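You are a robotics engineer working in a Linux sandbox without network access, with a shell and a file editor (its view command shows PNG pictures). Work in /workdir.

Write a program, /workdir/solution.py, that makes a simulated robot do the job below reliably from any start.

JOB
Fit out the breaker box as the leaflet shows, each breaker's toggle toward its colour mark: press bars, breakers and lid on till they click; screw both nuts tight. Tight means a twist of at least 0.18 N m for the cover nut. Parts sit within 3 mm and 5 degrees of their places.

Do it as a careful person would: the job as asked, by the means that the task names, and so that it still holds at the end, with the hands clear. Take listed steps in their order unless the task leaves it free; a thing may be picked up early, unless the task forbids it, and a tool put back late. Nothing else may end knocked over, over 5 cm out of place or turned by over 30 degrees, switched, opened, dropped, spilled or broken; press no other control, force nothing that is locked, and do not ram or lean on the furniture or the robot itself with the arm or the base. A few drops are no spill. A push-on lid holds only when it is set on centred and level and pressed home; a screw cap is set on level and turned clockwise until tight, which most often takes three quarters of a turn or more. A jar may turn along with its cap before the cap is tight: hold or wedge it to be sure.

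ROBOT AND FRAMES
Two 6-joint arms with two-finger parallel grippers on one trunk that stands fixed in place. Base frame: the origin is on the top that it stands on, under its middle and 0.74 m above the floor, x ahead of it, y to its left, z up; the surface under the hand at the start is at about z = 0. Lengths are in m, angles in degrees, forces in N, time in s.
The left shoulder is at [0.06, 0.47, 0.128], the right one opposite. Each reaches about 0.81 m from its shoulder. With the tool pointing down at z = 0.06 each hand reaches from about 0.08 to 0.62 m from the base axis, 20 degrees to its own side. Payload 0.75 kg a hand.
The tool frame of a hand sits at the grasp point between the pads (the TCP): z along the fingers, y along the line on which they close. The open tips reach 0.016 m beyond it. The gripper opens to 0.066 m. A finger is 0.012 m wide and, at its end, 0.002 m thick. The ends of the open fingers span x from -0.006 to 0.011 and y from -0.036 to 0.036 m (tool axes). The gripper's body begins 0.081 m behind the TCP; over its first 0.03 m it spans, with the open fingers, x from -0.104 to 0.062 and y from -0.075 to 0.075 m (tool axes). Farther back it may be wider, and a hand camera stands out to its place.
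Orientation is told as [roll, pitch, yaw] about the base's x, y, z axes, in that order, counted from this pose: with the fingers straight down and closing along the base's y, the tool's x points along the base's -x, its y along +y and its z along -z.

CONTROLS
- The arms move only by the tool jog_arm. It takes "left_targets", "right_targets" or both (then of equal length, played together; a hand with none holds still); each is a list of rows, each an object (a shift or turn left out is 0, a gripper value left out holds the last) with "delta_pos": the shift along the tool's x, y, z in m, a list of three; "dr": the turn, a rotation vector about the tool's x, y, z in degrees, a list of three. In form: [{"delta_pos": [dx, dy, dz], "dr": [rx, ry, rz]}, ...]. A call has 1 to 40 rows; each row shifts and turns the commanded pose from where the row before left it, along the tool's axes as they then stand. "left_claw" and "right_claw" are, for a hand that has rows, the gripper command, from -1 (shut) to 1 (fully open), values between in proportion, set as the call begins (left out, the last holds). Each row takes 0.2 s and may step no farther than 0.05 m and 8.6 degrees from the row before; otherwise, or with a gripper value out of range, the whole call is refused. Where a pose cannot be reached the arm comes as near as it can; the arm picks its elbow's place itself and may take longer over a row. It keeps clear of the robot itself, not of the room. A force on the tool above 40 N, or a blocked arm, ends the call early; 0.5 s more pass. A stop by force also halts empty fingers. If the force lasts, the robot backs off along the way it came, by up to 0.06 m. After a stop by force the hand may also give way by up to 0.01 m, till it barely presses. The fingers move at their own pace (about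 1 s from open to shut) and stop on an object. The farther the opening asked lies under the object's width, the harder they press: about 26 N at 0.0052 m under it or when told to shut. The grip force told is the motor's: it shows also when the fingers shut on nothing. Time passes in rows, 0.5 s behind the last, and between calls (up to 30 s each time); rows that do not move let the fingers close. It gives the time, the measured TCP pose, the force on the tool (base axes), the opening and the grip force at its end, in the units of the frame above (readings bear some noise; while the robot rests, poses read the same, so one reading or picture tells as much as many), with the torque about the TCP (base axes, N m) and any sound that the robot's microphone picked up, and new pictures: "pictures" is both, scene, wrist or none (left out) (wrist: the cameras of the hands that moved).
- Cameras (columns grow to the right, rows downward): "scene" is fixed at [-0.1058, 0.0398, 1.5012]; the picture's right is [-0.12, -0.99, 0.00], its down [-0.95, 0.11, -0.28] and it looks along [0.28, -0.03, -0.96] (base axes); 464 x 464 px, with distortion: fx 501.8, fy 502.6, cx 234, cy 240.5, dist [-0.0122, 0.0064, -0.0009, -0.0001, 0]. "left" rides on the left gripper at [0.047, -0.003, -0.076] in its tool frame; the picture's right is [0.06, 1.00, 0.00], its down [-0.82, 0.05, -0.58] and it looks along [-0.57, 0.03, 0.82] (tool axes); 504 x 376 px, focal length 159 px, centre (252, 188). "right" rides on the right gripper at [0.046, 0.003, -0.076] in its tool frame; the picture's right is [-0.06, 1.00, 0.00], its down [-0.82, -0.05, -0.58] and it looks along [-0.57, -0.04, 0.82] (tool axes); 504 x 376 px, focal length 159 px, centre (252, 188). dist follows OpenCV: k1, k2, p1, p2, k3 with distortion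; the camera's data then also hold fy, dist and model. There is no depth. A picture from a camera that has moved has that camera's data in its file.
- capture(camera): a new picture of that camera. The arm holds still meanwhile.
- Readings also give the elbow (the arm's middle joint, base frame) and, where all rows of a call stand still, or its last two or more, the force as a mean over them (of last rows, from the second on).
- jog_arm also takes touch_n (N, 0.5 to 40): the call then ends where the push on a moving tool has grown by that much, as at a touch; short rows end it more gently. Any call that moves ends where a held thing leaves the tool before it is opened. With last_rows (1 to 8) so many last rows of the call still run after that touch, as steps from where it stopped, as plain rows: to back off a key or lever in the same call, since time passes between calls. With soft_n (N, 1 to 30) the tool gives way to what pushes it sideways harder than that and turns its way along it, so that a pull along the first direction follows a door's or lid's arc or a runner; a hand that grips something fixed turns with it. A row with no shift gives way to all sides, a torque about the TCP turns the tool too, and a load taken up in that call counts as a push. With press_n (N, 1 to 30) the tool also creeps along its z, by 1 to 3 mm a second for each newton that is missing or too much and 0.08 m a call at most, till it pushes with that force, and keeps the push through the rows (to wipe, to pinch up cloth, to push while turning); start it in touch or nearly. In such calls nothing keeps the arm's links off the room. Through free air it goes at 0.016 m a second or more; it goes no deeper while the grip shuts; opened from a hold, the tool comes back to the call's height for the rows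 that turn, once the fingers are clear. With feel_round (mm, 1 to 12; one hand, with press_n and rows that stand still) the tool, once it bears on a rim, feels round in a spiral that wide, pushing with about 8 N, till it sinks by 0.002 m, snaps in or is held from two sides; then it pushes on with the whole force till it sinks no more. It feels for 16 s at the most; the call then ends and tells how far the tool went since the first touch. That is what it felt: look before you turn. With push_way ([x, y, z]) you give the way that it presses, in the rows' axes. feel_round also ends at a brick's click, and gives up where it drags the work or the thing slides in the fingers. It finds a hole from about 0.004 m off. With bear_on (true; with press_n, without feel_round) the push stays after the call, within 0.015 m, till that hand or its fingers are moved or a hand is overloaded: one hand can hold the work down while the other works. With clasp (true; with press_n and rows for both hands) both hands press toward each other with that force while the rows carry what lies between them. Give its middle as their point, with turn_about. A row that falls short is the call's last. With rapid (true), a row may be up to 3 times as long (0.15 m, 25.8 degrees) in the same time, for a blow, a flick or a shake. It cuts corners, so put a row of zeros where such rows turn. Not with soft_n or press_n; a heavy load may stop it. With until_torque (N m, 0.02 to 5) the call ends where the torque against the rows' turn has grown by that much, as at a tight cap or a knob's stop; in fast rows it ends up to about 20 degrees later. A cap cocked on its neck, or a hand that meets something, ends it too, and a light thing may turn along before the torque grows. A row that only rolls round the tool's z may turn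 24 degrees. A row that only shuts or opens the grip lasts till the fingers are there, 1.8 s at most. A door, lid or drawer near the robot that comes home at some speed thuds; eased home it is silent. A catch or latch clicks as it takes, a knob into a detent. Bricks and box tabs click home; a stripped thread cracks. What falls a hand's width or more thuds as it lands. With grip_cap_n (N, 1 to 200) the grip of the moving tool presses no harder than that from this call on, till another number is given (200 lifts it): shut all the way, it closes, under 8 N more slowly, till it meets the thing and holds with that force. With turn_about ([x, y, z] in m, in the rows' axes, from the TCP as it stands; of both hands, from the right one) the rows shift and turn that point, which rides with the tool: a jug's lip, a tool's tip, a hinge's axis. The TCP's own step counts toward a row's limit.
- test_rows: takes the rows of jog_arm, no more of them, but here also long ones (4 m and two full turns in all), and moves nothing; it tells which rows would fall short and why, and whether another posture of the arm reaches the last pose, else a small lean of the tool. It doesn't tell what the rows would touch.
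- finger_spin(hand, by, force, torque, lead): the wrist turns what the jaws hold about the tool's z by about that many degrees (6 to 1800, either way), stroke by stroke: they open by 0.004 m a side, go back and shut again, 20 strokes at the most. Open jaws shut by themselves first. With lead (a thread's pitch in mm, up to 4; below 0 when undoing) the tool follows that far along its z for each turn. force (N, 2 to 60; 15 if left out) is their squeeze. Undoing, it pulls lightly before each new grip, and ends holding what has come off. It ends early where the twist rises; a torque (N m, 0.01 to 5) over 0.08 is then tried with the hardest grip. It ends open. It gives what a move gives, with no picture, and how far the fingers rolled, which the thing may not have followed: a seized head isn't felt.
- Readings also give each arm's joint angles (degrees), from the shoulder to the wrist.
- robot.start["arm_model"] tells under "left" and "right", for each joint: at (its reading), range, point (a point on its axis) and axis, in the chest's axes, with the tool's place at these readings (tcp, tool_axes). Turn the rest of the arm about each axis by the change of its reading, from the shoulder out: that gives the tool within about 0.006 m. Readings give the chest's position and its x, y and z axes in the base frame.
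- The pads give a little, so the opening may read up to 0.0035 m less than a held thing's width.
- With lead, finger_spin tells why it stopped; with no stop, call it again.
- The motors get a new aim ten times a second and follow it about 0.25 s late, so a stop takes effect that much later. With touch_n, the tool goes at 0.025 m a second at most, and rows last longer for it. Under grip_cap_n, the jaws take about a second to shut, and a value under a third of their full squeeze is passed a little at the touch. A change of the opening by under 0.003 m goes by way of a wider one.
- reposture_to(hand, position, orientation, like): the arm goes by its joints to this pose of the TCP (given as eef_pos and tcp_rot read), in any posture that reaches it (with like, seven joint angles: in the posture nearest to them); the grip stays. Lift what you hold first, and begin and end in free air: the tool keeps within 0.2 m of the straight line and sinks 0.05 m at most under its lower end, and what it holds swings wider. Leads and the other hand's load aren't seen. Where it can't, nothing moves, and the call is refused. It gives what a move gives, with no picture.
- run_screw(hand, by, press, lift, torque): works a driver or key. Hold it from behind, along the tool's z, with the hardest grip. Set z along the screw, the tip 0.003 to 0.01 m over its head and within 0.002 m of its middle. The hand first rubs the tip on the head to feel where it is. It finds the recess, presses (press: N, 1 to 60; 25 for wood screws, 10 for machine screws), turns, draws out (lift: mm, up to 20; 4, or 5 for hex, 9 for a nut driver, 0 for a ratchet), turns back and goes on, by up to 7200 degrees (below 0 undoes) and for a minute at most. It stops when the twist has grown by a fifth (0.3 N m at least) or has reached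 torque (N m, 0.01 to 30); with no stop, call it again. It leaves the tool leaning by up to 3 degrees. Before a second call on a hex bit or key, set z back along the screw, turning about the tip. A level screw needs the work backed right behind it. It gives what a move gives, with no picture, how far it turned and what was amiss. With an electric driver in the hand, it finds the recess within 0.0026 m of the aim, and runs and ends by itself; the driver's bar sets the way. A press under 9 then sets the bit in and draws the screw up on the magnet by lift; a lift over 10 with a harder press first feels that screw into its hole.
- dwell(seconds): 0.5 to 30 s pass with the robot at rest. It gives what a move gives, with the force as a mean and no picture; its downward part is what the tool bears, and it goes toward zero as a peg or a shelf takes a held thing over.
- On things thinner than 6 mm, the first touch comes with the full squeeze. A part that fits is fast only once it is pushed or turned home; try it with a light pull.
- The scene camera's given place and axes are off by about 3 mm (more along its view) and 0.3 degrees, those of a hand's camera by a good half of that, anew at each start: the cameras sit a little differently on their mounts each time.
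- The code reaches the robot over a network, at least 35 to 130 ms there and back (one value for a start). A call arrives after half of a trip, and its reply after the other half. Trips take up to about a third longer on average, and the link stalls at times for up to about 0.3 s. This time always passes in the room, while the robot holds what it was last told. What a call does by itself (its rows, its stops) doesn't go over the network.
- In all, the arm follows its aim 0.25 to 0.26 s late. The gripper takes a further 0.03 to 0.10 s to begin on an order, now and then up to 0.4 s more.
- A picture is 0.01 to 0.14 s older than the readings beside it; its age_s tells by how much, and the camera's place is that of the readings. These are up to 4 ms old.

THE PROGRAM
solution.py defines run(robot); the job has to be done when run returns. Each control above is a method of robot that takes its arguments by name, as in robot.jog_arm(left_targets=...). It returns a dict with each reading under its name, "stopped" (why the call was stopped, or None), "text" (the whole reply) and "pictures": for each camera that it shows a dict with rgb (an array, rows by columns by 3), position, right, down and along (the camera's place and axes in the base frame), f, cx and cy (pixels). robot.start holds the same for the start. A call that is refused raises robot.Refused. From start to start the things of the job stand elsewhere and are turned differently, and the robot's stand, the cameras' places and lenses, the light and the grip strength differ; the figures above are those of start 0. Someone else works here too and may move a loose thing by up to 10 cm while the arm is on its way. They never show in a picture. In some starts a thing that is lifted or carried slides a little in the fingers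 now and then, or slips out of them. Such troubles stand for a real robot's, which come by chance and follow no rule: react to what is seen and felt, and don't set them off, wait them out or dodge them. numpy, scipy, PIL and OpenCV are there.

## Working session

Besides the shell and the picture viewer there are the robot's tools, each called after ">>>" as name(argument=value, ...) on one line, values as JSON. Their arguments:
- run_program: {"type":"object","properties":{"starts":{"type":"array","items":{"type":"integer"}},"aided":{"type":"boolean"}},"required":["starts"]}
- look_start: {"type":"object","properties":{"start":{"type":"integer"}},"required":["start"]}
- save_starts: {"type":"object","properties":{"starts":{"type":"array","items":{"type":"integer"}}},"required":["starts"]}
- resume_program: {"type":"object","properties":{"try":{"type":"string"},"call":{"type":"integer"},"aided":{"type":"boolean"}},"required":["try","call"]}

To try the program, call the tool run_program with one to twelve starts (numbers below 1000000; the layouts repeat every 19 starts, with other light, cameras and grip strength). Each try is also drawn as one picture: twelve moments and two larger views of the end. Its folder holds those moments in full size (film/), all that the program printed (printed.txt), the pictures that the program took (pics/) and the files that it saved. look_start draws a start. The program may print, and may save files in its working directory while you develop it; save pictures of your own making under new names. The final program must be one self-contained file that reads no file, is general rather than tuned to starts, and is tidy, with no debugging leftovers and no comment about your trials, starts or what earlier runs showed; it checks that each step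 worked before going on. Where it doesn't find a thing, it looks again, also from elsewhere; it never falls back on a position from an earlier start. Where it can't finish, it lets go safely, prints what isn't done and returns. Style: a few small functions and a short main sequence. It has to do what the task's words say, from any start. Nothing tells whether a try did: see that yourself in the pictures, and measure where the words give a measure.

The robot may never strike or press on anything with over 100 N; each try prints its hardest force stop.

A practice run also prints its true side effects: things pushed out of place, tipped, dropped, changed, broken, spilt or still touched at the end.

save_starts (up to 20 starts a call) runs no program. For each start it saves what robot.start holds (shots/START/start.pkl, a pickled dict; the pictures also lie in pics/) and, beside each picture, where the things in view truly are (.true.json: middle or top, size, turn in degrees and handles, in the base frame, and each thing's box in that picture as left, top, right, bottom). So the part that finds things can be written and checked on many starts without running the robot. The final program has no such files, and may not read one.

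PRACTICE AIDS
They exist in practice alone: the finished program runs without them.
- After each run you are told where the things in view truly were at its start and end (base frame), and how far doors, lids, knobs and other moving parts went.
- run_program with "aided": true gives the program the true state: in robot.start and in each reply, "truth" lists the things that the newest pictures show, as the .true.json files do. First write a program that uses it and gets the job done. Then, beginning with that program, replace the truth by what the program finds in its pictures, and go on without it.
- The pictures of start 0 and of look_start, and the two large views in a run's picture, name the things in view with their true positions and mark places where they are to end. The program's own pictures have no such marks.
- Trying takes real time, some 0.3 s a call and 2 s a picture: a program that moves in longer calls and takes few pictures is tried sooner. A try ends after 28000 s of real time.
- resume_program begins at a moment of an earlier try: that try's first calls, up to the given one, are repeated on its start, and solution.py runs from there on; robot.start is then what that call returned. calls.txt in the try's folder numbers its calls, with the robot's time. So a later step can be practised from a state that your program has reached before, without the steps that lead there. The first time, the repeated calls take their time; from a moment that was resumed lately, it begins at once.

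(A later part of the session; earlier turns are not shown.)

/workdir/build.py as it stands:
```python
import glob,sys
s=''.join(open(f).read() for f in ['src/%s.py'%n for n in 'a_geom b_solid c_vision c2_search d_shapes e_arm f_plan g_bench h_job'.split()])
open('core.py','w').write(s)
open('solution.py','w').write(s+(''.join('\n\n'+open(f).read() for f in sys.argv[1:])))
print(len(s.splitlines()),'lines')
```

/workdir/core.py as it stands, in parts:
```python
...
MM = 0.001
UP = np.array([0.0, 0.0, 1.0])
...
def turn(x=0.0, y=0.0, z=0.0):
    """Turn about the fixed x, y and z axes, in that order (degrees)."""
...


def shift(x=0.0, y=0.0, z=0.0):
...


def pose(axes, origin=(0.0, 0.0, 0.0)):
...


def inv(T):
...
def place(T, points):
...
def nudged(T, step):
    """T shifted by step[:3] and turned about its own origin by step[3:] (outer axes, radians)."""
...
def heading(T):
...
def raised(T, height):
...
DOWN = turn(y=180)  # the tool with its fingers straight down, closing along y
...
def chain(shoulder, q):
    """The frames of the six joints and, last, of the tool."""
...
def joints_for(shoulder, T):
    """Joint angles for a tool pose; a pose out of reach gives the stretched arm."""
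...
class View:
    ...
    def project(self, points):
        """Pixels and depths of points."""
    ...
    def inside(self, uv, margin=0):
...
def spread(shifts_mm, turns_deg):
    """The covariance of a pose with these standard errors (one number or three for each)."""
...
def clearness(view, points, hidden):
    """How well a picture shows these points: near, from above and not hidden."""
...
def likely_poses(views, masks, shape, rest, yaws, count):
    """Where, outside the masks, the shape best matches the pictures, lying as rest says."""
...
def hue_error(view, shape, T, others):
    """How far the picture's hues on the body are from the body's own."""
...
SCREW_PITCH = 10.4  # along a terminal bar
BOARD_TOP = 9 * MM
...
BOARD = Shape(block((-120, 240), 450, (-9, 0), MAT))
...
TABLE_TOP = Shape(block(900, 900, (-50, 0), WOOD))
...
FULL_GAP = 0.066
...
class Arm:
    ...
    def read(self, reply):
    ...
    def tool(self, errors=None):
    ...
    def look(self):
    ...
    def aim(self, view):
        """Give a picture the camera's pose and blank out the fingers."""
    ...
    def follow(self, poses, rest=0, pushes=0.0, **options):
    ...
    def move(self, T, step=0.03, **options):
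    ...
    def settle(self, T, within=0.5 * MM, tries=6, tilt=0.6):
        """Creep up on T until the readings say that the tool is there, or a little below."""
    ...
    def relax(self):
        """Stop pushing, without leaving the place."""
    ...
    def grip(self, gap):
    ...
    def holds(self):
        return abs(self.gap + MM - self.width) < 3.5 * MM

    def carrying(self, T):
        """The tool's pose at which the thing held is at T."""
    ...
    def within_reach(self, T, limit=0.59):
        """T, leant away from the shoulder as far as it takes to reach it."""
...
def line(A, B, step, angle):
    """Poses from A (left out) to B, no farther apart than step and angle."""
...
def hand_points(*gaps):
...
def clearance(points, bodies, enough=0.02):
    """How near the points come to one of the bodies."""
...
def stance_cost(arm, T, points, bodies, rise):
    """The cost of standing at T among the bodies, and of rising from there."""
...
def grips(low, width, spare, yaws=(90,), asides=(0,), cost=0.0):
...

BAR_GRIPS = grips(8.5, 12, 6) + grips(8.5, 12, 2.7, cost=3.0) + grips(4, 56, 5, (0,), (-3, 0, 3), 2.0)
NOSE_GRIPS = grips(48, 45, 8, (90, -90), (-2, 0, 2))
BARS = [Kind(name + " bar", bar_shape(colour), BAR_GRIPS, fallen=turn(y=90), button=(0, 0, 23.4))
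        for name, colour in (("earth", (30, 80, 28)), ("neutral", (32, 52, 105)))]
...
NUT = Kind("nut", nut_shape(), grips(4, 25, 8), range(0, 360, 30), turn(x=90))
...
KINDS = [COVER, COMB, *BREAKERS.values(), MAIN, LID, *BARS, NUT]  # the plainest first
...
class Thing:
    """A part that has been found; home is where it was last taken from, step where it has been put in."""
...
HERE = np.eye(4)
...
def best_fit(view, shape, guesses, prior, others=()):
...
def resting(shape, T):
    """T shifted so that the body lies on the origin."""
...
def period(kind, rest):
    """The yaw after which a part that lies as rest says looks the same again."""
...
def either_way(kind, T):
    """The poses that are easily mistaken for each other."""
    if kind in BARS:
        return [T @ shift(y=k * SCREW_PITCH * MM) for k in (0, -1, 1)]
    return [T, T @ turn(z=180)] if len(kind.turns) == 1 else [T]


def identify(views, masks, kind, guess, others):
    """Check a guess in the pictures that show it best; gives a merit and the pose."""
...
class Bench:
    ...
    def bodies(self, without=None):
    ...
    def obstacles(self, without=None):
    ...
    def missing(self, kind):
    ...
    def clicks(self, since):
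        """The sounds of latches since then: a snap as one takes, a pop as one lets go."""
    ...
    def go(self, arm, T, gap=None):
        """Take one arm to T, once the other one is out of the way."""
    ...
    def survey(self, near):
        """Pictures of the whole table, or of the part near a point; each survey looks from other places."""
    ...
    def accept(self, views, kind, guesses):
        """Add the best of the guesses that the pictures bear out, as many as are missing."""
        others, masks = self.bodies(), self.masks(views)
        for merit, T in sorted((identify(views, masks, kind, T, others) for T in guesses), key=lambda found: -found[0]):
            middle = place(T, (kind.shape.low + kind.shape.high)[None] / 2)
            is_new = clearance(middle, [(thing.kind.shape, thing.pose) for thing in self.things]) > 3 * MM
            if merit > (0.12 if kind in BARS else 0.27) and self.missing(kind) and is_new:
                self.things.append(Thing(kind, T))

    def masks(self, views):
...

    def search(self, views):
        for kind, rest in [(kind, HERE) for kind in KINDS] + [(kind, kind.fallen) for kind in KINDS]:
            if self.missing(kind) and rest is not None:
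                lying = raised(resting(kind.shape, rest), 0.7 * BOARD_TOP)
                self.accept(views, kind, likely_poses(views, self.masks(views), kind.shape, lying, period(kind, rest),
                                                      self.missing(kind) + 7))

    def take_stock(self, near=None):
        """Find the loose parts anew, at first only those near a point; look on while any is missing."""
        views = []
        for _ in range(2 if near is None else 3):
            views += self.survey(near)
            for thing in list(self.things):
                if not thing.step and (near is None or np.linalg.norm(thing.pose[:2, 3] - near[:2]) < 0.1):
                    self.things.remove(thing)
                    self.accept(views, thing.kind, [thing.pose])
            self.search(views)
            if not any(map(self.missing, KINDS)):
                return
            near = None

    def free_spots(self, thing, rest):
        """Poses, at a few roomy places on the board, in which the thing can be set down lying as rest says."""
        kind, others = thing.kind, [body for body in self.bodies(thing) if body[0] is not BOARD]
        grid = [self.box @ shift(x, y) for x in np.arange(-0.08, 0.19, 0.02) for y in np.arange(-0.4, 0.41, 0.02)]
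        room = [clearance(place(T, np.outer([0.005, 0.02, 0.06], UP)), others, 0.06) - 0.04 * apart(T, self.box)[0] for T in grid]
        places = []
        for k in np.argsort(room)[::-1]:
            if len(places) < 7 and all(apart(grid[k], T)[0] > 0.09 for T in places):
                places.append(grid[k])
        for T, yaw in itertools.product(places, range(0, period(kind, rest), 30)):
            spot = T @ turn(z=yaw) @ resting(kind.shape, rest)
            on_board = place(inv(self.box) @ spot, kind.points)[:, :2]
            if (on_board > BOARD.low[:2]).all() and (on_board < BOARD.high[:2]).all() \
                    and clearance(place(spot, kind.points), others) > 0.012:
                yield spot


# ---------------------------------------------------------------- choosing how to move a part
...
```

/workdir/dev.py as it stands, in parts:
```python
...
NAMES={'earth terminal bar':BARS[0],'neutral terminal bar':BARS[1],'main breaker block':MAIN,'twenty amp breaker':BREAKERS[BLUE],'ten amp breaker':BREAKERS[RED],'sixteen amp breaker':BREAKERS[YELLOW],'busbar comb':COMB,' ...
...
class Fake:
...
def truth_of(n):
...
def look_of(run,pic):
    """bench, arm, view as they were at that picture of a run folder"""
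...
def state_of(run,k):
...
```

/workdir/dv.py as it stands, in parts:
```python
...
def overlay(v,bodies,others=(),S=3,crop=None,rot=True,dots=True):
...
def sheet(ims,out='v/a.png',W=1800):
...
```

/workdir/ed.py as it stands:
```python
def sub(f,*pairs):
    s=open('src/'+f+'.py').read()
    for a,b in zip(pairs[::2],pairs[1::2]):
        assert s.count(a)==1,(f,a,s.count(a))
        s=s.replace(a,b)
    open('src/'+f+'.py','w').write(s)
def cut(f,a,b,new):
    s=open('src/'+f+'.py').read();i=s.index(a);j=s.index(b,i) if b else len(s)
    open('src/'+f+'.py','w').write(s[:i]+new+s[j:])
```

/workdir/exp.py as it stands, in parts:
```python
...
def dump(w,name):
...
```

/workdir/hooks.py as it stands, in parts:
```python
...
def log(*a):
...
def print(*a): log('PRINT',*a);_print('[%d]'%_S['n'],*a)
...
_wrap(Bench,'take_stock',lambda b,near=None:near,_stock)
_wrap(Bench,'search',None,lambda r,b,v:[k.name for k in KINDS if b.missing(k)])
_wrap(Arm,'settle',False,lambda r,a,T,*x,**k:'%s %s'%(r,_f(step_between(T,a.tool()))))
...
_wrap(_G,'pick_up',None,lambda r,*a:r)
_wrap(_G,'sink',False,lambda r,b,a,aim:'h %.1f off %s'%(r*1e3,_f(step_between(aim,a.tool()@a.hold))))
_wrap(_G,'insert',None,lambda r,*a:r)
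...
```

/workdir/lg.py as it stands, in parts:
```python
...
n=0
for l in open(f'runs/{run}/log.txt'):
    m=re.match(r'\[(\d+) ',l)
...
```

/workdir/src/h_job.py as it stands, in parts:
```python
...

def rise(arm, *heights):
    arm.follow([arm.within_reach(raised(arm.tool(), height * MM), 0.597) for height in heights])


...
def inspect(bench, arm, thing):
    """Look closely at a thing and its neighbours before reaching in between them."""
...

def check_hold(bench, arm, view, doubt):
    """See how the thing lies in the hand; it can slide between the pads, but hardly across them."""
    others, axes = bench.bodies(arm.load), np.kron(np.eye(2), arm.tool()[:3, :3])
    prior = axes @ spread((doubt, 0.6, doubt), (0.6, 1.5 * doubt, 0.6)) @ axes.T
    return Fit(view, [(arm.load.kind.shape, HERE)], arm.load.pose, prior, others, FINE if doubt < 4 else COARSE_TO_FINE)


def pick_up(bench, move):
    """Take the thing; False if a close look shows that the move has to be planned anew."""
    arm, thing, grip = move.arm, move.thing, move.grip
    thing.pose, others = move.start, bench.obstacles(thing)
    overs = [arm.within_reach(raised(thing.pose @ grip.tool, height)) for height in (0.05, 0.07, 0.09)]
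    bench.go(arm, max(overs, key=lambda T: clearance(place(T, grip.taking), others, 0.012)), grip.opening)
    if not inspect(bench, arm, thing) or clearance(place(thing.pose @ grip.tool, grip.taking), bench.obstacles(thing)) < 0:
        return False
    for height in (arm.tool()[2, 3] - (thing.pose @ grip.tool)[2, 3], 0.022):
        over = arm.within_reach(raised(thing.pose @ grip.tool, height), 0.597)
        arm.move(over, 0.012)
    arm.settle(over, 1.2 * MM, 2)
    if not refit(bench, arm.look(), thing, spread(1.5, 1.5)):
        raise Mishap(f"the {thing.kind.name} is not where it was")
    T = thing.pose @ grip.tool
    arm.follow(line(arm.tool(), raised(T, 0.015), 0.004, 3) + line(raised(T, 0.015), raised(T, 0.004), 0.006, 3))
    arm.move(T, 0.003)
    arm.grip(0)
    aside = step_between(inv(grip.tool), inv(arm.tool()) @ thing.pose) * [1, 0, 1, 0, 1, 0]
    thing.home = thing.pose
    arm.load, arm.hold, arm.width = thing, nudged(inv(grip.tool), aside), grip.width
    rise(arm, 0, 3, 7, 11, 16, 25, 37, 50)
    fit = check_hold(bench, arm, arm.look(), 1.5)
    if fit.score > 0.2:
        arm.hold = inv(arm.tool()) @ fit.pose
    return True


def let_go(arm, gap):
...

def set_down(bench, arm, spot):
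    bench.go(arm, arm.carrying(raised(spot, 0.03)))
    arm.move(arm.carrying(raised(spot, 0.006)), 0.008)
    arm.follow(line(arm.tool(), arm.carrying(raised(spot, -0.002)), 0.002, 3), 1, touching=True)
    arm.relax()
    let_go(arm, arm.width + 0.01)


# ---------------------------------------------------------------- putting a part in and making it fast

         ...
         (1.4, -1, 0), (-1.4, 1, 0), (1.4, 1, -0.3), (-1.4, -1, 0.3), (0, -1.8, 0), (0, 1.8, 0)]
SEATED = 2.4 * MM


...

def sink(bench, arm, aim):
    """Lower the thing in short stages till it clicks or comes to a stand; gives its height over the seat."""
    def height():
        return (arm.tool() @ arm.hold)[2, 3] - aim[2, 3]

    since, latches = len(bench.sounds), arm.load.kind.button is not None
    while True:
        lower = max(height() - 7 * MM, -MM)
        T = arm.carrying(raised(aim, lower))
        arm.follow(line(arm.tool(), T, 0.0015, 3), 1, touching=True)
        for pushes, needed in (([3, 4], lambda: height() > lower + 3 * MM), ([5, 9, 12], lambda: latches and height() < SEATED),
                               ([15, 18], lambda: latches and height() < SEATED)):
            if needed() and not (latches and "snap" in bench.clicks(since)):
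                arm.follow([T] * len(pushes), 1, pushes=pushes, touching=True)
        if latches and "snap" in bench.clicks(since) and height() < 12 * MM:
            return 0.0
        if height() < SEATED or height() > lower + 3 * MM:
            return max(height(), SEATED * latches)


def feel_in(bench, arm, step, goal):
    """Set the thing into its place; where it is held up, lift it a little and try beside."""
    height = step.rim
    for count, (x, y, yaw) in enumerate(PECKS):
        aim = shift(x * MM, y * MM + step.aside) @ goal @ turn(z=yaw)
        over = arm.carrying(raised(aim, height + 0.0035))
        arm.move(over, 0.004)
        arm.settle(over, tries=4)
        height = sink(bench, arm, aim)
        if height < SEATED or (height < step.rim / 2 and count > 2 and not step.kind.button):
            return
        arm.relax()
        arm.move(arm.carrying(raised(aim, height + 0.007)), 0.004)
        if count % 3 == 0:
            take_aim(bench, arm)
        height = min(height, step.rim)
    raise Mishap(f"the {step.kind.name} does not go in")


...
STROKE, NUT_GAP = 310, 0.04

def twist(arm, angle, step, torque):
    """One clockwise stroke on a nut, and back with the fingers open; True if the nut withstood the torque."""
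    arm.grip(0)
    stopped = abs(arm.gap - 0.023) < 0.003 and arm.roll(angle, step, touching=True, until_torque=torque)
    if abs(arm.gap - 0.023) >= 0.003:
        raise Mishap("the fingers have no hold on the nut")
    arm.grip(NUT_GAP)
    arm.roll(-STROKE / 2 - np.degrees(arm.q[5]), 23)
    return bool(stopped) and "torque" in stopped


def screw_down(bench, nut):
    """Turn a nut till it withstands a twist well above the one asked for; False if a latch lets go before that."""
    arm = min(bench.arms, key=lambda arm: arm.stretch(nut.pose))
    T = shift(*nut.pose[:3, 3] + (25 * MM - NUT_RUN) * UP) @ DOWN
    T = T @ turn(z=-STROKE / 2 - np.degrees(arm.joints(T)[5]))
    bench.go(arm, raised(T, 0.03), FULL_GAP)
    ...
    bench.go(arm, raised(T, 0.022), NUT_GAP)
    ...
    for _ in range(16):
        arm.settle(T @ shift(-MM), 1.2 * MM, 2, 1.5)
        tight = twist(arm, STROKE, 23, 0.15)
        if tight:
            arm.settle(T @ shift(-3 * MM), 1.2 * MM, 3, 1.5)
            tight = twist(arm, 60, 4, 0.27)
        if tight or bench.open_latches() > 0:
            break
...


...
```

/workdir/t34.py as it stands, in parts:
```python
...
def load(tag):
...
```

```bash
cd /workdir; cat > t46.py <<'EOF'
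exec(open('dev.py').read())
out=[]
for run in sys.argv[1:]:
  st=Fake(0)
  M=pickle.load(open(f'runs/{run}/moves.pkl','rb'));b=Bench(Fake(0))
  for a in b.arms:
    C=None;n=0
    for m in M:
        if m['arm']!=a.name: continue
        F=lambda q:chain(a.shoulder,q)[-1]
        B0=F(m['q0']+m['play0']+m['strain0'])
        if C is None: C=B0
        c0=joints_for(a.shoulder,C);Cs=[C@inv(B0)@F(c) for c in m['cmd']];C=Cs[-1];cs=np.array([joints_for(a.shoulder,c) for c in Cs])
        out.append(dict(m,run=run,c0=c0,cs=cs,since=n));n+=1
        if m['stop']: C=F(m['q1']);n=0
pickle.dump(out,open('/tmp/mv.pkl','wb'))
for run in sys.argv[1:2]:
  for m in [m for m in out if m['run']==run and m['arm']=='right'][60:150]:
    print(m['n'],m['by'][:6].ljust(6),'%2d'%m['rows'],'T' if m['touch'] else ' ','dq',' '.join('%6.2f'%x for x in np.degrees(m['q1']-m['q0']).clip(-99,99)),' e',' '.join('%5.2f'%x for x in np.degrees(m['cs'][-1]-m['q1'])))
EOF
python3 t46.py 019_start31 018_start19 018_start21 019_start24 019_start28
```

```text
127 settle  1   dq  -0.05   0.45  -0.58   0.24   0.85   0.09  e -0.25 -0.38 -0.02  0.79 -0.27 -0.05
128 move   10   dq   0.01   0.15  13.81   0.91 -13.73  -2.63  e -0.02 -0.30  0.28  0.68 -0.28 -0.03
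130 move    1   dq  -0.01  -0.01   0.09  -0.23  -0.49   0.32  e  0.20 -2.02  0.30  0.65 -0.31  0.05
131 settle  1   dq   0.08  -0.09   0.14  -0.11  -0.10  -0.18  e  0.34 -1.99  0.27  0.73 -0.36  0.01
132 settle  1   dq   0.29   0.03  -0.06   0.03  -0.18  -0.03  e  0.21 -1.53 -0.08  0.91 -0.21  0.09
133 settle  1   dq  -0.00  -0.07   0.26   0.21   0.04  -0.03  e -0.07 -1.56 -0.07  0.71  0.16  0.16
134 settle  1   dq  -0.06   0.21  -0.11   0.01   0.11   0.21  e -0.13  0.17 -0.79  0.49  0.09  0.15
135 sink    6 T dq  -0.10   0.35   0.44   0.01  -1.28  -0.35  e -0.09  0.24  0.66  0.44 -0.40 -0.15
136 let_go  3 T dq  -0.14  -0.03   0.39   0.16  -0.53  -0.13  e  0.06  0.27  0.27  0.29  0.14 -0.02
137 rise    5   dq  -0.03  -0.41  -6.19  -0.47   6.91   1.61  e  0.01 -2.72 -0.23  0.43 -0.07 -0.09
138 go     29   dq -56.55 -59.81  81.83  12.80  -4.54 -99.00  e  0.32  0.12  0.54  0.17 -0.59  0.58
140 move    1   dq   0.42   0.91  -1.03  -0.73  -0.42   1.26  e  0.53  0.66 -0.56 -0.34 -0.26  0.60
141 move    3   dq   0.39   3.09   2.80   0.57  -5.45  -2.38  e  0.36  0.87  0.53  0.10 -0.51 -0.03
143 pick_u  4   dq   0.09   2.53   2.03   1.16  -4.01  -2.47  e  0.04  0.72  0.55  0.12 -0.30  0.30
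144 move    2   dq  -0.30   0.66   0.34   0.43  -0.73  -0.48  e  0.15  0.60  0.64 -0.04 -0.44  0.37
145 pick_u  3 T dq  -0.06   0.00   0.09   0.06  -0.18   0.14  e  0.21  0.60  0.55 -0.10 -0.25  0.22
146 rise    8   dq  -0.05  -4.66  -5.50  -2.70  10.26   5.30  e  0.28 -1.09 -0.62 -0.09  0.22  0.26
148 go     21   dq  55.51  48.63 -78.26 -12.70   9.89  63.05  e -0.13 -0.33 -0.20  0.81 -0.51 -0.27
150 settle  1   dq  -0.34   1.45   1.05   1.02  -1.55  -0.77  e -0.28  0.54 -0.45  0.76 -0.09  0.08
151 settle  1   dq  -0.25   0.34   0.27   0.07  -0.09  -0.11  e -0.21  0.26 -0.93  0.61 -0.04  0.29
152 settle  1   dq  -0.07  -0.10  -0.09  -0.12  -0.28   0.36  e -0.12 -1.96 -0.98  0.81 -0.04 -0.01
153 move   10   dq   0.15   1.85   9.32   0.72 -10.91  -2.23  e  0.06 -0.05  0.57  1.01 -0.56 -0.19
155 move    2   dq   0.04   0.17   1.07   0.45  -0.95  -0.13  e  0.17  0.08  0.26  0.82 -0.39 -0.11
156 settle  1   dq   0.05  -0.01   0.07  -0.03  -0.57   0.00  e  0.14  0.23 -0.48  0.78 -0.09 -0.12
157 settle  1   dq   0.02   0.07   0.80   0.01  -0.67  -0.20  e  0.10 -0.67 -0.21  0.73  0.78  0.03
158 settle  1   dq  -0.05  -0.09  -1.02  -0.51   2.33   0.42  e  0.12 -1.94 -0.69  1.04 -0.13  0.09
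159 settle  1   dq   0.13  -0.06   0.44   0.29  -1.34  -0.11  e  0.06 -0.86  0.06  1.13 -0.19 -0.31
160 sink    5 T dq  -0.13   0.37   0.30   0.47  -0.75  -0.64  e  0.01  0.43  0.46  0.86 -0.45 -0.02
161 let_go  3 T dq   0.03   0.19   0.07  -0.04  -0.07   0.09  e -0.02  0.25  0.38  0.89 -0.39 -0.11
162 rise    5   dq  -0.07  -0.96  -5.14  -0.67   6.58   1.77  e -0.07 -2.51 -0.59  0.84  0.22 -0.22
163 go     29   dq -39.18 -22.63  34.51   4.87   0.58  99.00  e  0.08  0.32  0.32  0.21 -0.27  0.21
165 move    1   dq  -0.02   0.36  -0.63   0.01   0.04   0.07  e  0.18  0.51 -0.29 -0.06 -0.56  0.18
166 move    3   dq   0.04   2.00   3.23   0.60  -5.16  -1.85  e  0.25  0.62  0.34  0.01 -0.47  0.14
167 settle  1   dq   0.01   0.23  -0.08  -0.08  -0.12  -0.00  e  0.16  0.43 -0.34  0.06 -0.52  0.19
169 pick_u  4   dq   0.06   1.43   1.42   0.37  -2.65  -1.00  e  0.28  0.47  0.61  0.19 -0.64 -0.03
170 move    1   dq   0.03   0.42   0.22   0.15  -0.57  -0.36  e  0.29  0.38  0.73  0.12 -0.79  0.20
171 pick_u  3 T dq   0.04  -0.02   0.30   0.04  -0.41   0.01  e  0.26  0.40  0.43  0.08 -0.39  0.19
172 rise    8   dq  -0.07  -3.28  -4.32  -1.18   7.87   2.62  e  0.32 -1.66 -0.71 -0.13  0.06  0.26
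174 go     16   dq  38.69  17.44 -39.66  -8.55  12.32  43.30  e  0.09 -1.20  0.54  0.64 -0.74 -0.14
176 settle  1   dq  -0.43   0.17   1.47   1.53  -1.30  -0.29  e -0.23 -1.14  0.94  0.79 -0.88 -0.28
177 settle  1   dq  -0.16   0.07   0.55  -0.05   0.21  -0.32  e -0.20 -1.15  0.47  0.76 -0.54  0.03
178 settle  1   dq   0.02  -0.06  -0.13  -0.03  -0.10   0.24  e -0.23 -0.31 -0.08  0.85 -0.99 -0.10
179 move   10   dq  -0.12   1.44  11.01   0.88 -12.64  -2.26  e -0.07  0.44  0.03  0.88 -0.28 -0.08
181 move    1   dq   0.28   0.61  -0.12  -0.03  -0.69   0.15  e  0.15  0.36 -0.76  0.97 -0.27  0.14
182 sink    5 T dq   0.01   0.37   0.28   0.41  -0.93  -0.27  e  0.06  0.46  0.58  0.78 -0.76 -0.17
183 let_go  3 T dq  -0.01   0.13   0.41   0.05  -0.55  -0.07  e  0.06  0.32  0.16  0.72 -0.21 -0.10
184 rise    5   dq  -0.10  -1.69  -4.24  -0.56   5.72   1.34  e  0.07 -1.82 -1.22  0.72  0.37 -0.01
185 go      5   dq  -1.66  -3.02   8.07  10.44 -15.21  -7.65  e -0.24 -0.12 -0.08  0.88 -0.16 -0.34
187 move    2   dq  -0.06  -0.05   0.96   0.33  -1.45  -0.71  e -0.21  0.48 -0.13  0.96 -0.14 -0.30
188 settle  1   dq  -0.01   0.13   0.35   0.03  -0.53  -0.12  e -0.15  0.70 -0.40  0.85  0.32 -0.19
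189 settle  1   dq   0.01   0.27   0.23  -0.20   0.05   0.26  e -0.02  0.59 -0.48  1.07  0.27 -0.46
190 settle  1   dq   0.07   0.05  -0.06   0.04  -0.24   0.02  e  0.07  0.65 -1.18  1.05 -0.06 -0.49
191 press   4 T dq  -0.06   0.82   0.82   1.34  -1.73  -1.53  e -0.04  0.58  0.31  0.63 -0.36 -0.37
192 press   1   dq  -0.02  -0.01   0.01   0.01   0.00  -0.02  e -0.03  0.58 -0.45  0.84 -0.01 -0.31
193 rise    4   dq  -0.09  -0.99  -3.18  -0.76   4.45   1.50  e -0.02 -1.98 -1.01  0.27  0.11  0.42
194 go      4   dq   0.01  -0.48   0.09  -1.49  -0.00   1.15  e  0.12 -2.10  0.44  0.82 -0.64 -0.10
196 move    3   dq   0.10   0.06   1.84   0.77  -2.03  -0.83  e  0.12  0.46  0.17  1.04 -0.47 -0.50
197 settle  1   dq   0.02   0.42   0.05   0.19  -0.53  -0.36  e  0.15  0.44  0.15  0.75 -0.17 -0.19
198 settle  1   dq  -0.01   0.10   0.56   0.04  -0.06  -0.14  e  0.15  0.45 -0.08  0.69  0.06 -0.19
199 settle  1   dq   0.03   0.05  -0.03   0.15  -0.44  -0.28  e  0.12  0.48 -0.75  0.56 -0.18  0.04
200 press   4 T dq  -0.01   0.58   1.03   0.64  -1.65  -1.25  e -0.08  0.64  0.29  0.87 -0.35 -0.04
201 press   1   dq  -0.01  -0.05   0.13   0.08  -0.18  -0.01  e -0.02  0.47 -0.14  0.71 -0.08 -0.10
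202 rise    4   dq  -0.10  -1.18  -2.76  -1.34   4.02   1.84  e  0.02 -2.04 -0.96  0.63  0.23  0.20
203 go     17   dq -44.77 -18.81  26.09  -2.85  14.83 -42.25  e  0.25  0.28  0.49  0.19 -0.36  0.39
205 move    1   dq  -0.04  -0.01   0.49  -0.02  -0.37   0.17  e  0.58 -1.58  0.40 -0.46 -0.35  0.94
206 move    3   dq   0.29   1.44   2.88  -0.38  -4.43  -1.01  e  0.59  0.53  0.52 -0.07 -0.56  0.59
207 settle  1   dq   0.30   0.07   0.05  -0.02  -0.68   0.44  e  0.37  0.57 -0.29  0.08 -0.01  0.39
209 pick_u  4   dq   0.04   1.85   1.36   0.84  -2.31  -1.38  e  0.04  0.51  0.61  0.14 -0.63  0.27
210 move    2   dq  -0.20   0.26   0.61   0.31  -0.97  -0.27  e -0.01  0.60  0.34 -0.01 -0.38  0.19
211 pick_u  3 T dq  -0.02   0.04   0.10   0.15  -0.10   0.04  e  0.01  0.56  0.24 -0.16 -0.28  0.15
212 rise    8   dq  -0.16  -3.27  -4.73  -1.58   8.34   3.30  e  0.18 -1.79 -0.39  0.09 -0.04  0.16
214 go     18   dq  45.71  17.29 -37.40  -8.58   8.55  49.51  e  0.08  0.21  0.26  0.59 -0.30  0.21
216 settle  1   dq  -0.14   0.54   1.23   0.73  -1.01   0.05  e -0.12  0.11  0.08  0.60 -0.08  0.06
217 settle  1   dq   0.03   0.09  -0.07  -0.21   0.08   0.09  e -0.18 -2.13 -0.49  0.77  0.01 -0.05
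218 settle  1   dq  -0.00  -0.07  -0.04   0.05   0.02   0.00  e -0.13 -2.40 -0.73  0.76  0.11 -0.08
219 move   10   dq   0.16   1.22   9.78   0.88 -11.58  -1.93  e -0.25  0.30 -0.03  0.74 -0.12 -0.22
221 move    3   dq  -0.24   1.35  -0.35   0.26  -0.37  -0.45  e -0.01  0.08 -0.73  0.41 -0.38  0.15
222 settle  1   dq  -0.01   0.08  -0.39   0.09   0.03  -0.09  e  0.20 -0.12 -0.36  0.35 -0.45  0.28
223 settle  1   dq   0.19  -0.06   0.75  -0.33  -0.52   0.67  e  0.23 -2.17 -0.03  0.31 -0.11  0.05
224 sink    5 T dq   0.19   0.05   0.57  -0.19  -1.01  -0.28  e  0.11  0.27  0.26  0.74 -0.46 -0.31
225 sink    4 T dq  -0.06   0.06   0.21   0.25  -0.48  -0.26  e -0.12  1.55  0.44  0.31  0.33 -0.05
226 let_go  3 T dq  -0.37   0.08   0.10   0.23   0.19  -0.01  e  0.25  1.47  0.33  0.08  0.14 -0.04
227 rise    5   dq   0.13  -2.16  -3.98  -0.62   5.81   1.28  e  0.06 -1.93 -1.32  0.43  0.68  0.11
228 go     13   dq -23.84 -37.28  49.72   1.57  -4.20 -26.12  e  0.03 -0.04  0.62  0.44 -0.54  0.00
230 move    1   dq  -0.11  -0.66   0.56  -0.60  -0.47   0.49  e  0.32 -0.94  0.39  0.28 -0.45  0.10
231 move    3   dq   0.27   1.99   3.84   0.91  -6.33  -1.65  e  0.26  0.94  0.10  0.16 -0.23  0.15
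232 settle  1   dq  -0.05   0.65   0.04  -0.42  -0.27   0.33  e -0.07  0.60 -0.14  0.47 -0.24 -0.12
234 pick_u  4   dq  -0.17   2.32   1.67   0.70  -3.58  -1.22  e  0.11  0.83  0.24  0.30 -0.14  0.14
235 move    1   dq   0.05   0.36   0.35  -0.13  -0.72   0.07  e  0.36  0.91  0.13  0.27 -0.25  0.27
236 pick_u  3 T dq   0.13   0.17   0.04  -0.13  -0.05   0.17  e  0.23  0.74  0.09  0.41 -0.19  0.10
```

```bash
cd /workdir; python3 lg.py 019_start36 0 125 'ident (earth|neutral|main)|search|STOCK (main|neutral|nut)' | cut -c1-140; cat > t47.py <<'EOF'
exec(open('dev.py').read())
run='019_start36';L=pickle.load(open(f'runs/{run}/looks.pkl','rb'));ims=[];V=[]
for l in L[8:49]:
    b,a,v=look_of(run,l['pic']);V.append(v)
    t=[t for t in l['truth'] if t['name']=='earth terminal bar']
    if not t: continue
    uv,d=v.project(np.array(t[0]['centre'])[None]);
    if v.inside(uv,10)[0] and d[0]<.26:
        u,w=uv[0].astype(int);print(l['pic'],uv,d,t[0]['tilt']);ims.append(cv2.resize(v.rgb[max(0,w-35):w+35,max(0,u-45):u+45],None,fx=4,fy=4,interpolation=cv2.INTER_CUBIC).clip(0,255).astype(np.uint8)[::-1,::-1])
sheet(ims,W=1500)
EOF
python3 t47.py
```

```text
[69 117] > search
[69 117] ident neutral bar 0.22 [517.3 251.8 6.9] yaw 119.9 tilt 1.2
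[69 117] ident main block 0.56 [288.7 -383.9 17.4] yaw -10.3 tilt 88.6
[69 117] ident main block 0.32 [280.9 -427.1 19.1] yaw -10.1 tilt 88.3
[69 117] < search ['earth bar'] cpu 68.8
[118 213] ident neutral bar 0.34 [517.4 251.6 7.4] yaw 120.0 tilt 1.9
[118 213] ident main block 0.55 [288.8 -384.2 16.5] yaw -10.3 tilt 87.6
[118 213] > search
[118 213] < search ['earth bar'] cpu 21.5
 STOCK neutral bar [517.4 251.6 7.4] yaw 120.0 tilt 1.9 | true-est [-1.2 -8.9 1.9] yaw 120 tilt 0
 STOCK nut [246.6 282.1 6.8] yaw 0.3 tilt 1.4 | true-est [-0.8 -8.9 3.2] yaw 66 tilt 0
 STOCK nut [216.5 -227.7 6.4] yaw 20.1 tilt 3.2 | true-est [0.4 -7.8 3.6] yaw -146 tilt 0
 STOCK main block [288.8 -384.2 16.5] yaw -10.3 tilt 87.6 | true-est [0.8 -7.7 -0.1] yaw 11 tilt 90 cpu 103.2
15 [[144.99  85.75]] [0.18] 90
16 [[177.48 169.41]] [0.25] 90
```

View /workdir/v/a.png

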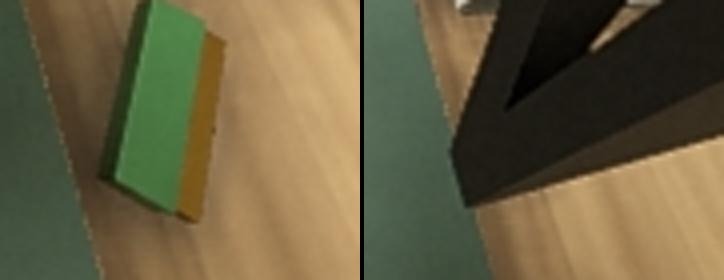

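```bash
cd /workdir; cat > t48.py <<'EOF'
exec(open('dev.py').read())
run='019_start36';L=pickle.load(open(f'runs/{run}/looks.pkl','rb'));ims=[];V=[]
for l in L[8:32]:
    b,a,v=look_of(run,l['pic']);V.append(v)
b=state_of(run,0);kind=BARS[0];M=b.masks(V)
lying=raised(resting(kind.shape,kind.fallen),.7*BOARD_TOP)
G=likely_poses(V,M,kind.shape,lying,360,12)
for g in G: print((g[:3,3]*1e3).round(0),round(heading(g@inv(lying))))
g=min(G,key=lambda g:np.linalg.norm(g[:2,3]-[.589,-.186]))
points=place(g,kind.points[::3])[None];cl=np.array([clearness(v,points,m).mean() for v,m in zip(V,M)]);r=np.argsort(-cl)[:4];print(r,cl[r])
o=b.bodies()
for k in r:
    f=best_fit(V[k],kind.shape,either_way(kind,g),spread((4,4,3),5),o);print(k,'%.2f'%f.score,f.count,(f.pose[:3,3]*1e3).round(0),[round(hue_error(V[k],x.shape,f.pose,o),2) for x in BARS])
    ims.append(overlay(V[k],[(kind.shape,f.pose)],o,5,'auto'))
print(identify(V,M,kind,g,o)[0]);sheet(ims)
EOF
python3 t48.py
```

```text
[ 580. -189.   12.] 146
[ 576. -202.   12.] 180
[ 604. -260.   12.] 180
[ 604. -294.   12.] 180
[ 604. -276.   12.] 180
[ 606. -234.   12.] 180
[ 206. -546.   12.] 0
[ 606. -398.   12.] 180
[202. -62.  12.] 0
[202. -52.  12.] 9
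[ 604. -344.   12.] 180
[ 593. -131.   12.] -103
[ 5  9 13 10] [0.2  0.02 0.   0.  ]
5 0.17 130 [ 587. -186.   13.] [np.float32(0.17), np.float32(0.37)]
9 0.23 64 [ 590. -194.   12.] [np.float32(0.17), np.float32(0.39)]
13 0.30 58 [ 584. -177.    9.] [np.float32(0.18), np.float32(0.34)]
10 0.20 44 [ 588. -193.   11.] [np.float32(0.19), np.float32(0.4)]
0.017764062
```

View /workdir/v/a.png

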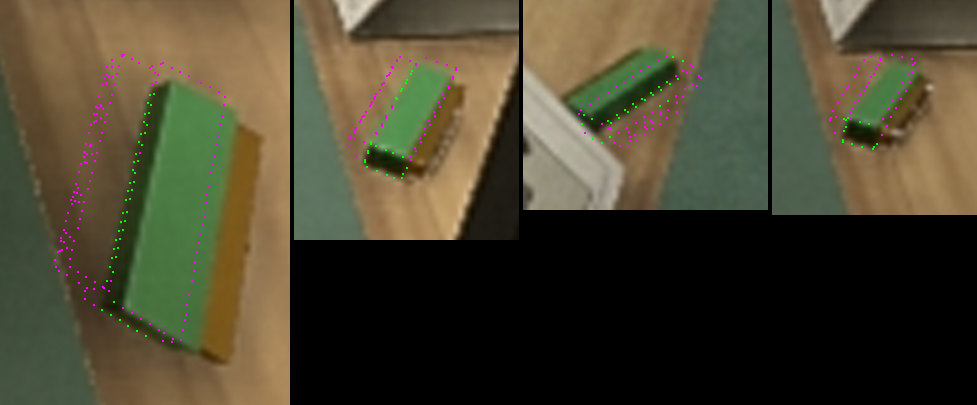

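```bash
cd /workdir; cat > t49.py <<'EOF'
exec(open('dev.py').read())
import re
for run in sys.argv[1:]:
    n=int(run.split('start')[1]);T0=truth_of(n%19);L=pickle.load(open(f'runs/{run}/looks.pkl','rb'));seen=set();o=[]
    for l in L:
        box=l['box'][:3,3];loaded=any(a['load'] is not None for a in l['arms'])
        for t in l['truth']:
            if t['name'] not in NAMES or loaded: continue
            c=np.array(t['centre']);d=min([np.linalg.norm(c-u['centre']) for u in T0 if u['name']==t['name']],default=9)
            key=(t['name'],tuple((c*100).round()))
            if d>.004 and key not in seen and not(abs(c[0]-box[0])<.085 and abs(c[1]-box[1])<.145): seen.add(key);o.append('pic%d %s %s d%.0f'%(l['pic'],t['name'],c.round(3),d*1e3))
    s=[l for l in open(f'runs/{run}/log.txt') if 'check_hold' in l];sl=[]
    for i,l in enumerate(s):
        f=lambda l:float(re.search(r'd\d\.\d (\d\.\d\d)',l).group(1))
        if 'd0.1' in l and max(f(x) for x in s[i+1:i+3] if 'd3.0' in x or 'd8.0' in x)>f(l)+.05: sl.append(l.split(']')[0]+'] %.2f>%.2f '%(f(l),f(s[i+1]))+re.search(r'n\d+ (.*?\].*?\])',s[i+1]).group(1))
    print(run,'MOVED',o,'SLID',[re.sub(' +',' ',x) for x in sl[:8]])
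EOF
python3 t49.py 017_start0 017_start1 018_start19 019_start24 019_start28 019_start31 019_start36
```

```text
017_start0 MOVED [] SLID []
017_start1 MOVED ['pic137 cover nut [0.52 0.14 0.02] d30', 'pic137 window lid [0.4  0.15 0.02] d31', 'pic162 cover nut [0.35 0.07 0.09] d166', 'pic162 window lid [0.42 0.16 0.02] d48', 'pic215 cover nut [0.35 0.07 0.09] d167'] SLID []
018_start19 MOVED [] SLID ['[405 612] 0.23>0.57 [-1.7 0.1 4.1] [ 0. -2.2 -0. ]']
019_start24 MOVED ['pic66 main breaker block [ 0.42 -0.06  0.05] d437', 'pic126 cover nut [ 0.42 -0.07  0.02] d98'] SLID ['[179 281] 0.25>0.35 [-0.4 0. -1.3] [0. 0.8 0.2]', '[409 594] 0.47>0.54 [ 0.4 0.2 -0. ] [-0.1 -0.1 -0. ]']
019_start28 MOVED ['pic42 neutral terminal bar [ 0.42 -0.17  0.02] d87'] SLID ['[83 172] 0.29>0.35 [-1.8 0.1 2.4] [-0.1 -0.3 -0. ]', '[121 234] 0.26>0.32 [-2.8 -0.1 3.8] [ 0.1 -1.9 -0.1]', '[179 314] 0.08>0.47 [ 2.3 -0. 6.2] [-0.1 1. 0. ]', '[401 634] 0.58>0.64 [ 0.7 0.1 -1.9] [ 0. 0.2 -0. ]']
019_start31 MOVED [] SLID ['[84 178] 0.15>0.33 [0.4 0.1 3.8] [0. 0.9 0.3]', '[175 311] 0.29>0.41 [-1.7 0.3 4.2] [-0.4 -0.9 -0.2]', '[437 660] 0.57>0.66 [-1.3 0.1 2.2] [ 0. -1.3 0. ]']
019_start36 MOVED [] SLID []
```

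```bash
cd /workdir; cat > /tmp/e2.py <<'EOF'
exec(open('/workdir/ed.py').read())
sub('f_plan','grips(8.5, 12, 6) + grips(8.5, 12, 2.7, cost=3.0)','grips(10.5, 12, 6) + grips(10.5, 12, 2.7, cost=3.0)')
sub('g_bench','''    if kind in BARS:
        return [T @ shift(y=k * SCREW_PITCH * MM) for k in (0, -1, 1)]
''','''    if kind in (*BARS, NUT) and abs(T[2, 2]) < 0.5:
        middle = shift(z=kind.shape.high[2] / 2)
        return [T, nudged(T @ middle, np.r_[0, 0, 0, np.pi * UP]) @ inv(middle)]
    if kind in BARS:
        return [T @ shift(y=k * SCREW_PITCH * MM) for k in (0, -1, 1)]
''',
'''                self.things.append(Thing(kind, T))
''','''                sunk = clearance(place(T, kind.points), [(BOARD, self.box), (TABLE_TOP, HERE)], 0.0)
                self.things.append(Thing(kind, raised(T, -sunk)))
''')
cut('g_bench','    def search(self, views):','    def free_spots','''    def search(self, views):
        """Add what is missing and can be made out; gives the most likely places of what still is not."""
        hunches = []
        for kind, rest in [(kind, HERE) for kind in KINDS] + [(kind, kind.fallen) for kind in KINDS]:
            if self.missing(kind) and rest is not None:
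                lying = raised(resting(kind.shape, rest), 0.7 * BOARD_TOP)
                guesses = likely_poses(views, self.masks(views), kind.shape, lying, period(kind, rest), self.missing(kind) + 7)
                self.accept(views, kind, guesses)
                hunches += [(kind, T) for T in guesses[:self.missing(kind) + 1]]
        return [T for kind, T in hunches if self.missing(kind)]

    def close_ups(self, T):
        """Pictures of a place from two sides, as far as there is room for that."""
        ways = [(arm, arm.within_reach(shift(*T[:2, 3], 0.135) @ turn(z=yaw) @ DOWN @ shift(0.04)))
                for arm in self.arms for yaw in range(0, 360, 45)]
        costs = [stance_cost(arm, P, hand_points(FULL_GAP), self.obstacles(), 0.0) + (arm is not self.busy) for arm, P in ways]
        for k in np.argsort(costs)[:2]:
            if costs[k] < 4:
                self.go(*ways[k], FULL_GAP)
                yield ways[k][0].look()

    def take_stock(self, near=None):
        """Find the loose parts anew, at first only those near a point; look on while any is missing."""
        views = []
        for _ in range(2 if near is None else 3):
            views += self.survey(near)
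            for thing in list(self.things):
                if not thing.step and (near is None or np.linalg.norm(thing.pose[:2, 3] - near[:2]) < 0.1):
                    self.things.remove(thing)
                    self.accept(views, thing.kind, [thing.pose])
            for hunch in self.search(views)[:5]:
                views += self.close_ups(hunch)
            self.search(views)
            if not any(map(self.missing, KINDS)):
                return
            near = None

''')
sub('e_arm','''        return abs(self.gap + MM - self.width) < 3.5 * MM
''','''        return min(-5 * MM, -0.15 * self.width) < self.gap + MM - self.width < 3.5 * MM and self.gap > 2 * MM
''')
cut('h_job','def set_down','# ---------------------------------------------------------------- putting','''def sink(bench, arm, aim, latches=False):
    """Lower the thing in short stages till it clicks or comes to a stand; gives its height over the aim."""
    def height():
        return (arm.tool() @ arm.hold)[2, 3] - aim[2, 3]

    def snapped():
        return latches and "snap" in bench.clicks(since)

    since = len(bench.sounds)
    while True:
        lower = max(height() - 7 * MM, -MM)
        T = arm.carrying(raised(aim, lower))
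        arm.follow(line(arm.tool(), T, 0.0015, 3), 1, touching=True)
        if height() > lower + 3 * MM and not snapped():
            arm.follow([T] * 2, 1, pushes=[3, 4], touching=True)
        for pushes in ([5, 9, 12], [15, 18]):
            if latches and height() < SEATED and not snapped():
                arm.follow([T] * len(pushes), 1, pushes=pushes, touching=True)
        if snapped() and height() < 12 * MM:
            return 0.0
        if height() < SEATED or height() > lower + 3 * MM:
            return max(height(), SEATED * latches)


def set_down(bench, arm, spot):
    bench.go(arm, arm.carrying(raised(spot, 0.035)))
    arm.move(arm.carrying(raised(spot, 0.013)), 0.008)
    sink(bench, arm, raised(spot, -2 * MM))
    arm.relax()
    let_go(arm, arm.width + 0.01)


''')
s=open('src/h_job.py').read();i=s.rindex('def sink');j=s.index('def feel_in');open('src/h_job.py','w').write(s[:i]+s[j:])
sub('h_job','''SEATED = 2.4 * MM
''','','''def rise(arm''','''SEATED = 2.4 * MM  # a thing that is no higher over its aim has got there


def rise(arm''',
'''        height = sink(bench, arm, aim)
        if height < SEATED or (height < step.rim / 2 and count > 2 and not step.kind.button):
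''','''        height = sink(bench, arm, aim, step.kind.button is not None)
        if height < SEATED or (height < step.rim / 2 and count > 1 and not step.lane):
''',
'''    if not inspect(bench, arm, thing) or clearance(place(thing.pose @ grip.tool, grip.taking), bench.obstacles(thing)) < 0:
''','''    others = [body for body in bench.bodies(thing) if body[0] is not BOARD]
    if not inspect(bench, arm, thing) or clearance(place(thing.pose @ grip.tool, grip.taking), others) < 0:
''',
'''def twist(arm, angle, step, torque):
    """One clockwise stroke on a nut, and back with the fingers open; True if the nut withstood the torque."""
    arm.grip(0)
''','''def twist(arm, T, angle, step, torque):
    """One clockwise stroke on a nut from T on, and back with the fingers open; True if the nut withstood the torque."""
    arm.settle(T, 1.2 * MM, 2, 1.5)
    for _ in range(3):
        if arm.tool()[2, 3] > T[2, 3] + 1.5 * MM:
            arm.move(T, 0.003)
    arm.grip(0)
''',
'''        arm.settle(T @ shift(-MM), 1.2 * MM, 2, 1.5)
        tight = twist(arm, STROKE, 23, 0.15)
        if tight:
            arm.settle(T @ shift(-3 * MM), 1.2 * MM, 3, 1.5)
            tight = twist(arm, 60, 4, 0.27)
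''','''        tight = twist(arm, T @ shift(-MM), STROKE, 23, 0.15) and twist(arm, T @ shift(-3 * MM), 60, 4, 0.27)
''')
sub('h_job','''    others = [body for body in bench.bodies(thing) if body[0] is not BOARD]
    if not inspect(bench, arm, thing) or clearance(place(thing.pose @ grip.tool, grip.taking), others) < 0:
        return False
''','''    if not inspect(bench, arm, thing):
        return False
    if clearance(place(thing.pose @ grip.tool, grip.taking), [body for body in bench.bodies(thing) if body[0] is not BOARD]) < 0:
        return False
''')
EOF
python3 /tmp/e2.py; sed -i "s/lambda r,b,a,aim:'h/lambda r,b,a,aim,*x:'h/; s/_wrap(Bench,'search',None,lambda r,b,v/_wrap(Bench,'search',False,lambda r,b,v/" hooks.py; python3 build.py hooks.py; python3 - <<'EOF'
exec(open('/workdir/dev.py').read())
p=np.array([[0.3,0,0.005],[0.3,0,.02]]);print(clearance(p,[(BOARD,shift(.3,0,.009)),(TABLE_TOP,HERE)],0.0))
EOF
python3 t48.py | tail -6
```

```text
1539 lines
-0.003999999999999999
[ 5  9 13 10] [0.2  0.02 0.   0.  ]
5 0.18 75 [ 558. -169.   12.] [np.float32(0.31), np.float32(0.43)]
9 0.23 64 [ 590. -194.   12.] [np.float32(0.17), np.float32(0.39)]
13 0.31 41 [ 565. -179.   16.] [np.float32(0.2), np.float32(0.43)]
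10 0.20 44 [ 588. -193.   11.] [np.float32(0.19), np.float32(0.4)]
-0.009032056
```

```bash
cd /workdir; cat t34.py; echo ----; cat t36.py; python3 - <<'EOF'
exec(open('/workdir/dev.py').read())
b,a,v=look_of('019_start36',15)
for r in range(60,115,6): print(r,' '.join('%3d,%3d,%3d |'%tuple(v.rgb[r,c]) for c in range(128,170,4)))
EOF
```

```text
# search on saved surveys; prints merits of true / false guesses
exec(open('dev.py').read())
def load(tag):
    if tag.startswith('015'):
        n=int(tag.split('start')[1]);d=pickle.load(open(f'runs/{tag}/survey.pkl','rb'));b=Bench(Fake(n))
        views=[asview(v if isinstance(v,dict) else v[-1]) for v in d['views']];fixed_for(b,d['box'])
        sc=asview(d['scene']);floor=raised(b.box,-BOARD_TOP)
        b.fixed[3]=(LEAFLET,best_fit(sc,LEAFLET,[floor@shift(.263,y) for y in np.arange(-.14,.15,.02)],spread((8,12,.1),(.01,.01,2))).pose)
        tr=truth_of(n)
    else:
        L=pickle.load(open(f'runs/{tag}/looks.pkl','rb'));L=[l for l in L if l['pic']>=10 and not l['things']];views=[];tr=[]
        for l in L:
            b,a,v=look_of(tag,l['pic']);views.append(v)
        tr=truth_of(int(tag.split('start')[1])%19)
    c=[t for t in tr if t['name']=='busbar comb'][0]['centre'];off=b.box[:3,3]-[c[0]-.195,c[1],.009]
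    return b,views,[dict(t,centre=t['centre']+off) for t in tr if t['name'] in NAMES]
def nearest(tr,kind,T):
    c=place(T,[0,0,kind.shape.high[2]/2]);return min([np.linalg.norm(c-t['centre']) for t in tr if NAMES[t['name']] is kind]+[9])
if __name__=='__main__':
  idf=identify
  for tag in sys.argv[1:]:
    t0=time.time();b,views,tr=load(tag);rec=collections.defaultdict(list)
    def identify(views,masks,kind,guess,others):
        m,T=idf(views,masks,kind,guess,others);rec[kind.name].append((m,nearest(tr,kind,T),T));return m,T
    b.search(views);o=[]
    for k,r in rec.items():
        good=sorted({round(m,2) for m,d,T in r if d<.005});bad=max([(round(m,2),round(d*1e3),*(T[:2,3]*1e3).round()) for m,d,T in r if d>=.005],default=(0,))
        o.append('%s %s%s'%(k[:5],good and good[0],' BAD%s'%(tuple(map(float,bad)),) if bad[0]>.05 else ''))
    print(tag,len(views),'%.0fs'%(time.time()-t0),'; '.join(o).replace('np.float64',''),'MISSING',[k.name for k in KINDS if b.missing(k)],'WRONG',[(t.kind.name,round(nearest(tr,t.kind,t.pose)*1e3)) for t in b.things if nearest(tr,t.kind,t.pose)>.005],flush=True)
----
exec(open('t34.py').read().split("if __name__")[0])
if os.path.exists('try.py'): exec(open('try.py').read())
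for tag in sys.argv[1:]:
    b,views,tr=load(tag);o=[];t0=time.time()
    b.things=[Thing(NAMES[x['name']],tpose(x)) for x in tr if NAMES[x['name']] not in BARS+[NUT]];masks=b.masks(views)
    for kind in BARS+[NUT]:
        for t in [t for t in tr if NAMES[t['name']] is kind]:
            rest=HERE if t['tilt']<60 else kind.fallen
            P=likely_poses(views,masks,kind.shape,raised(resting(kind.shape,rest),.7*BOARD_TOP),period(kind,rest),60)
            d=[np.linalg.norm((place(T,[0,0,kind.shape.high[2]/2])-t['centre'])[:2]) for T in P]
            k=next((k for k in range(len(P)) if d[k]<.012),None)
            o.append('%s %s'%(kind.name[:5],'NONE' if k is None else '#%d d%.0f y%.0f'%(k,d[k]*1e3,0 if kind is NUT else (heading(P[k]@turn(z=90))-t['yaw']+90)%180-90)))
    print(tag,' | '.join(o),'%.0fs'%(time.time()-t0),flush=True)
60 171,137, 92 | 156,123, 81 | 146,117, 78 | 132,106, 71 | 121, 96, 64 | 112, 87, 57 | 120, 97, 65 | 112, 89, 59 | 105, 83, 55 | 101, 81, 53 |  73, 86, 67 |
66 174,139, 95 | 161,129, 87 | 139,111, 75 | 123, 90, 33 |  68, 52, 15 |  86, 78, 49 |  97, 79, 53 |  96, 78, 52 |  95, 76, 51 |  87, 69, 47 |  77, 79, 58 |
72 164,133, 90 | 158,128, 88 | 140,112, 73 | 122, 86, 26 |  89, 99, 47 |  71,113, 62 |  76,116, 66 |  44, 59, 24 |  73, 62, 40 |  69, 54, 35 |  72, 59, 39 |
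78 159,126, 85 | 151,122, 84 | 141,114, 72 | 123, 87, 26 |  80,111, 61 |  74,116, 65 |  74,117, 64 |  71,113, 61 |  27, 43, 16 |  53, 46, 29 |  66, 53, 36 |
84 156,124, 83 | 146,118, 82 | 123, 89, 39 | 120, 89, 29 |  75,118, 65 |  72,116, 63 |  72,116, 64 |  73,114, 64 |  37, 46, 23 |  73, 61, 41 |  70, 56, 38 |
90 158,126, 85 | 142,112, 78 | 122, 88, 31 | 109, 93, 34 |  77,123, 69 |  75,121, 66 |  73,117, 64 |  84,118, 74 |  46, 50, 25 |  85, 69, 47 |  79, 64, 42 |
96 168,135, 93 | 143,114, 77 | 124, 88, 27 |  98,108, 52 |  76,126, 69 |  76,124, 68 |  75,121, 67 |  41, 66, 29 |  77, 70, 46 |  87, 71, 46 |  94, 77, 51 |
102 165,132, 91 | 157,125, 84 | 124, 88, 28 |  89,123, 68 |  79,127, 71 |  78,125, 69 |  78,126, 71 |  41, 54, 24 |  91, 75, 51 |  95, 76, 50 | 105, 84, 55 |
108 170,137, 94 | 143,109, 62 | 122, 89, 29 |  82,131, 72 |  79,130, 72 |  77,128, 69 |  92,134, 83 |  51, 52, 27 |  96, 77, 52 | 100, 79, 51 | 110, 89, 58 |
114 176,140, 98 | 162,130, 90 | 155,131, 90 |  88,132, 74 |  80,132, 72 |  81,132, 73 |  50, 76, 36 | 105, 92, 63 | 112, 92, 62 | 114, 90, 59 | 116, 91, 60 |
```

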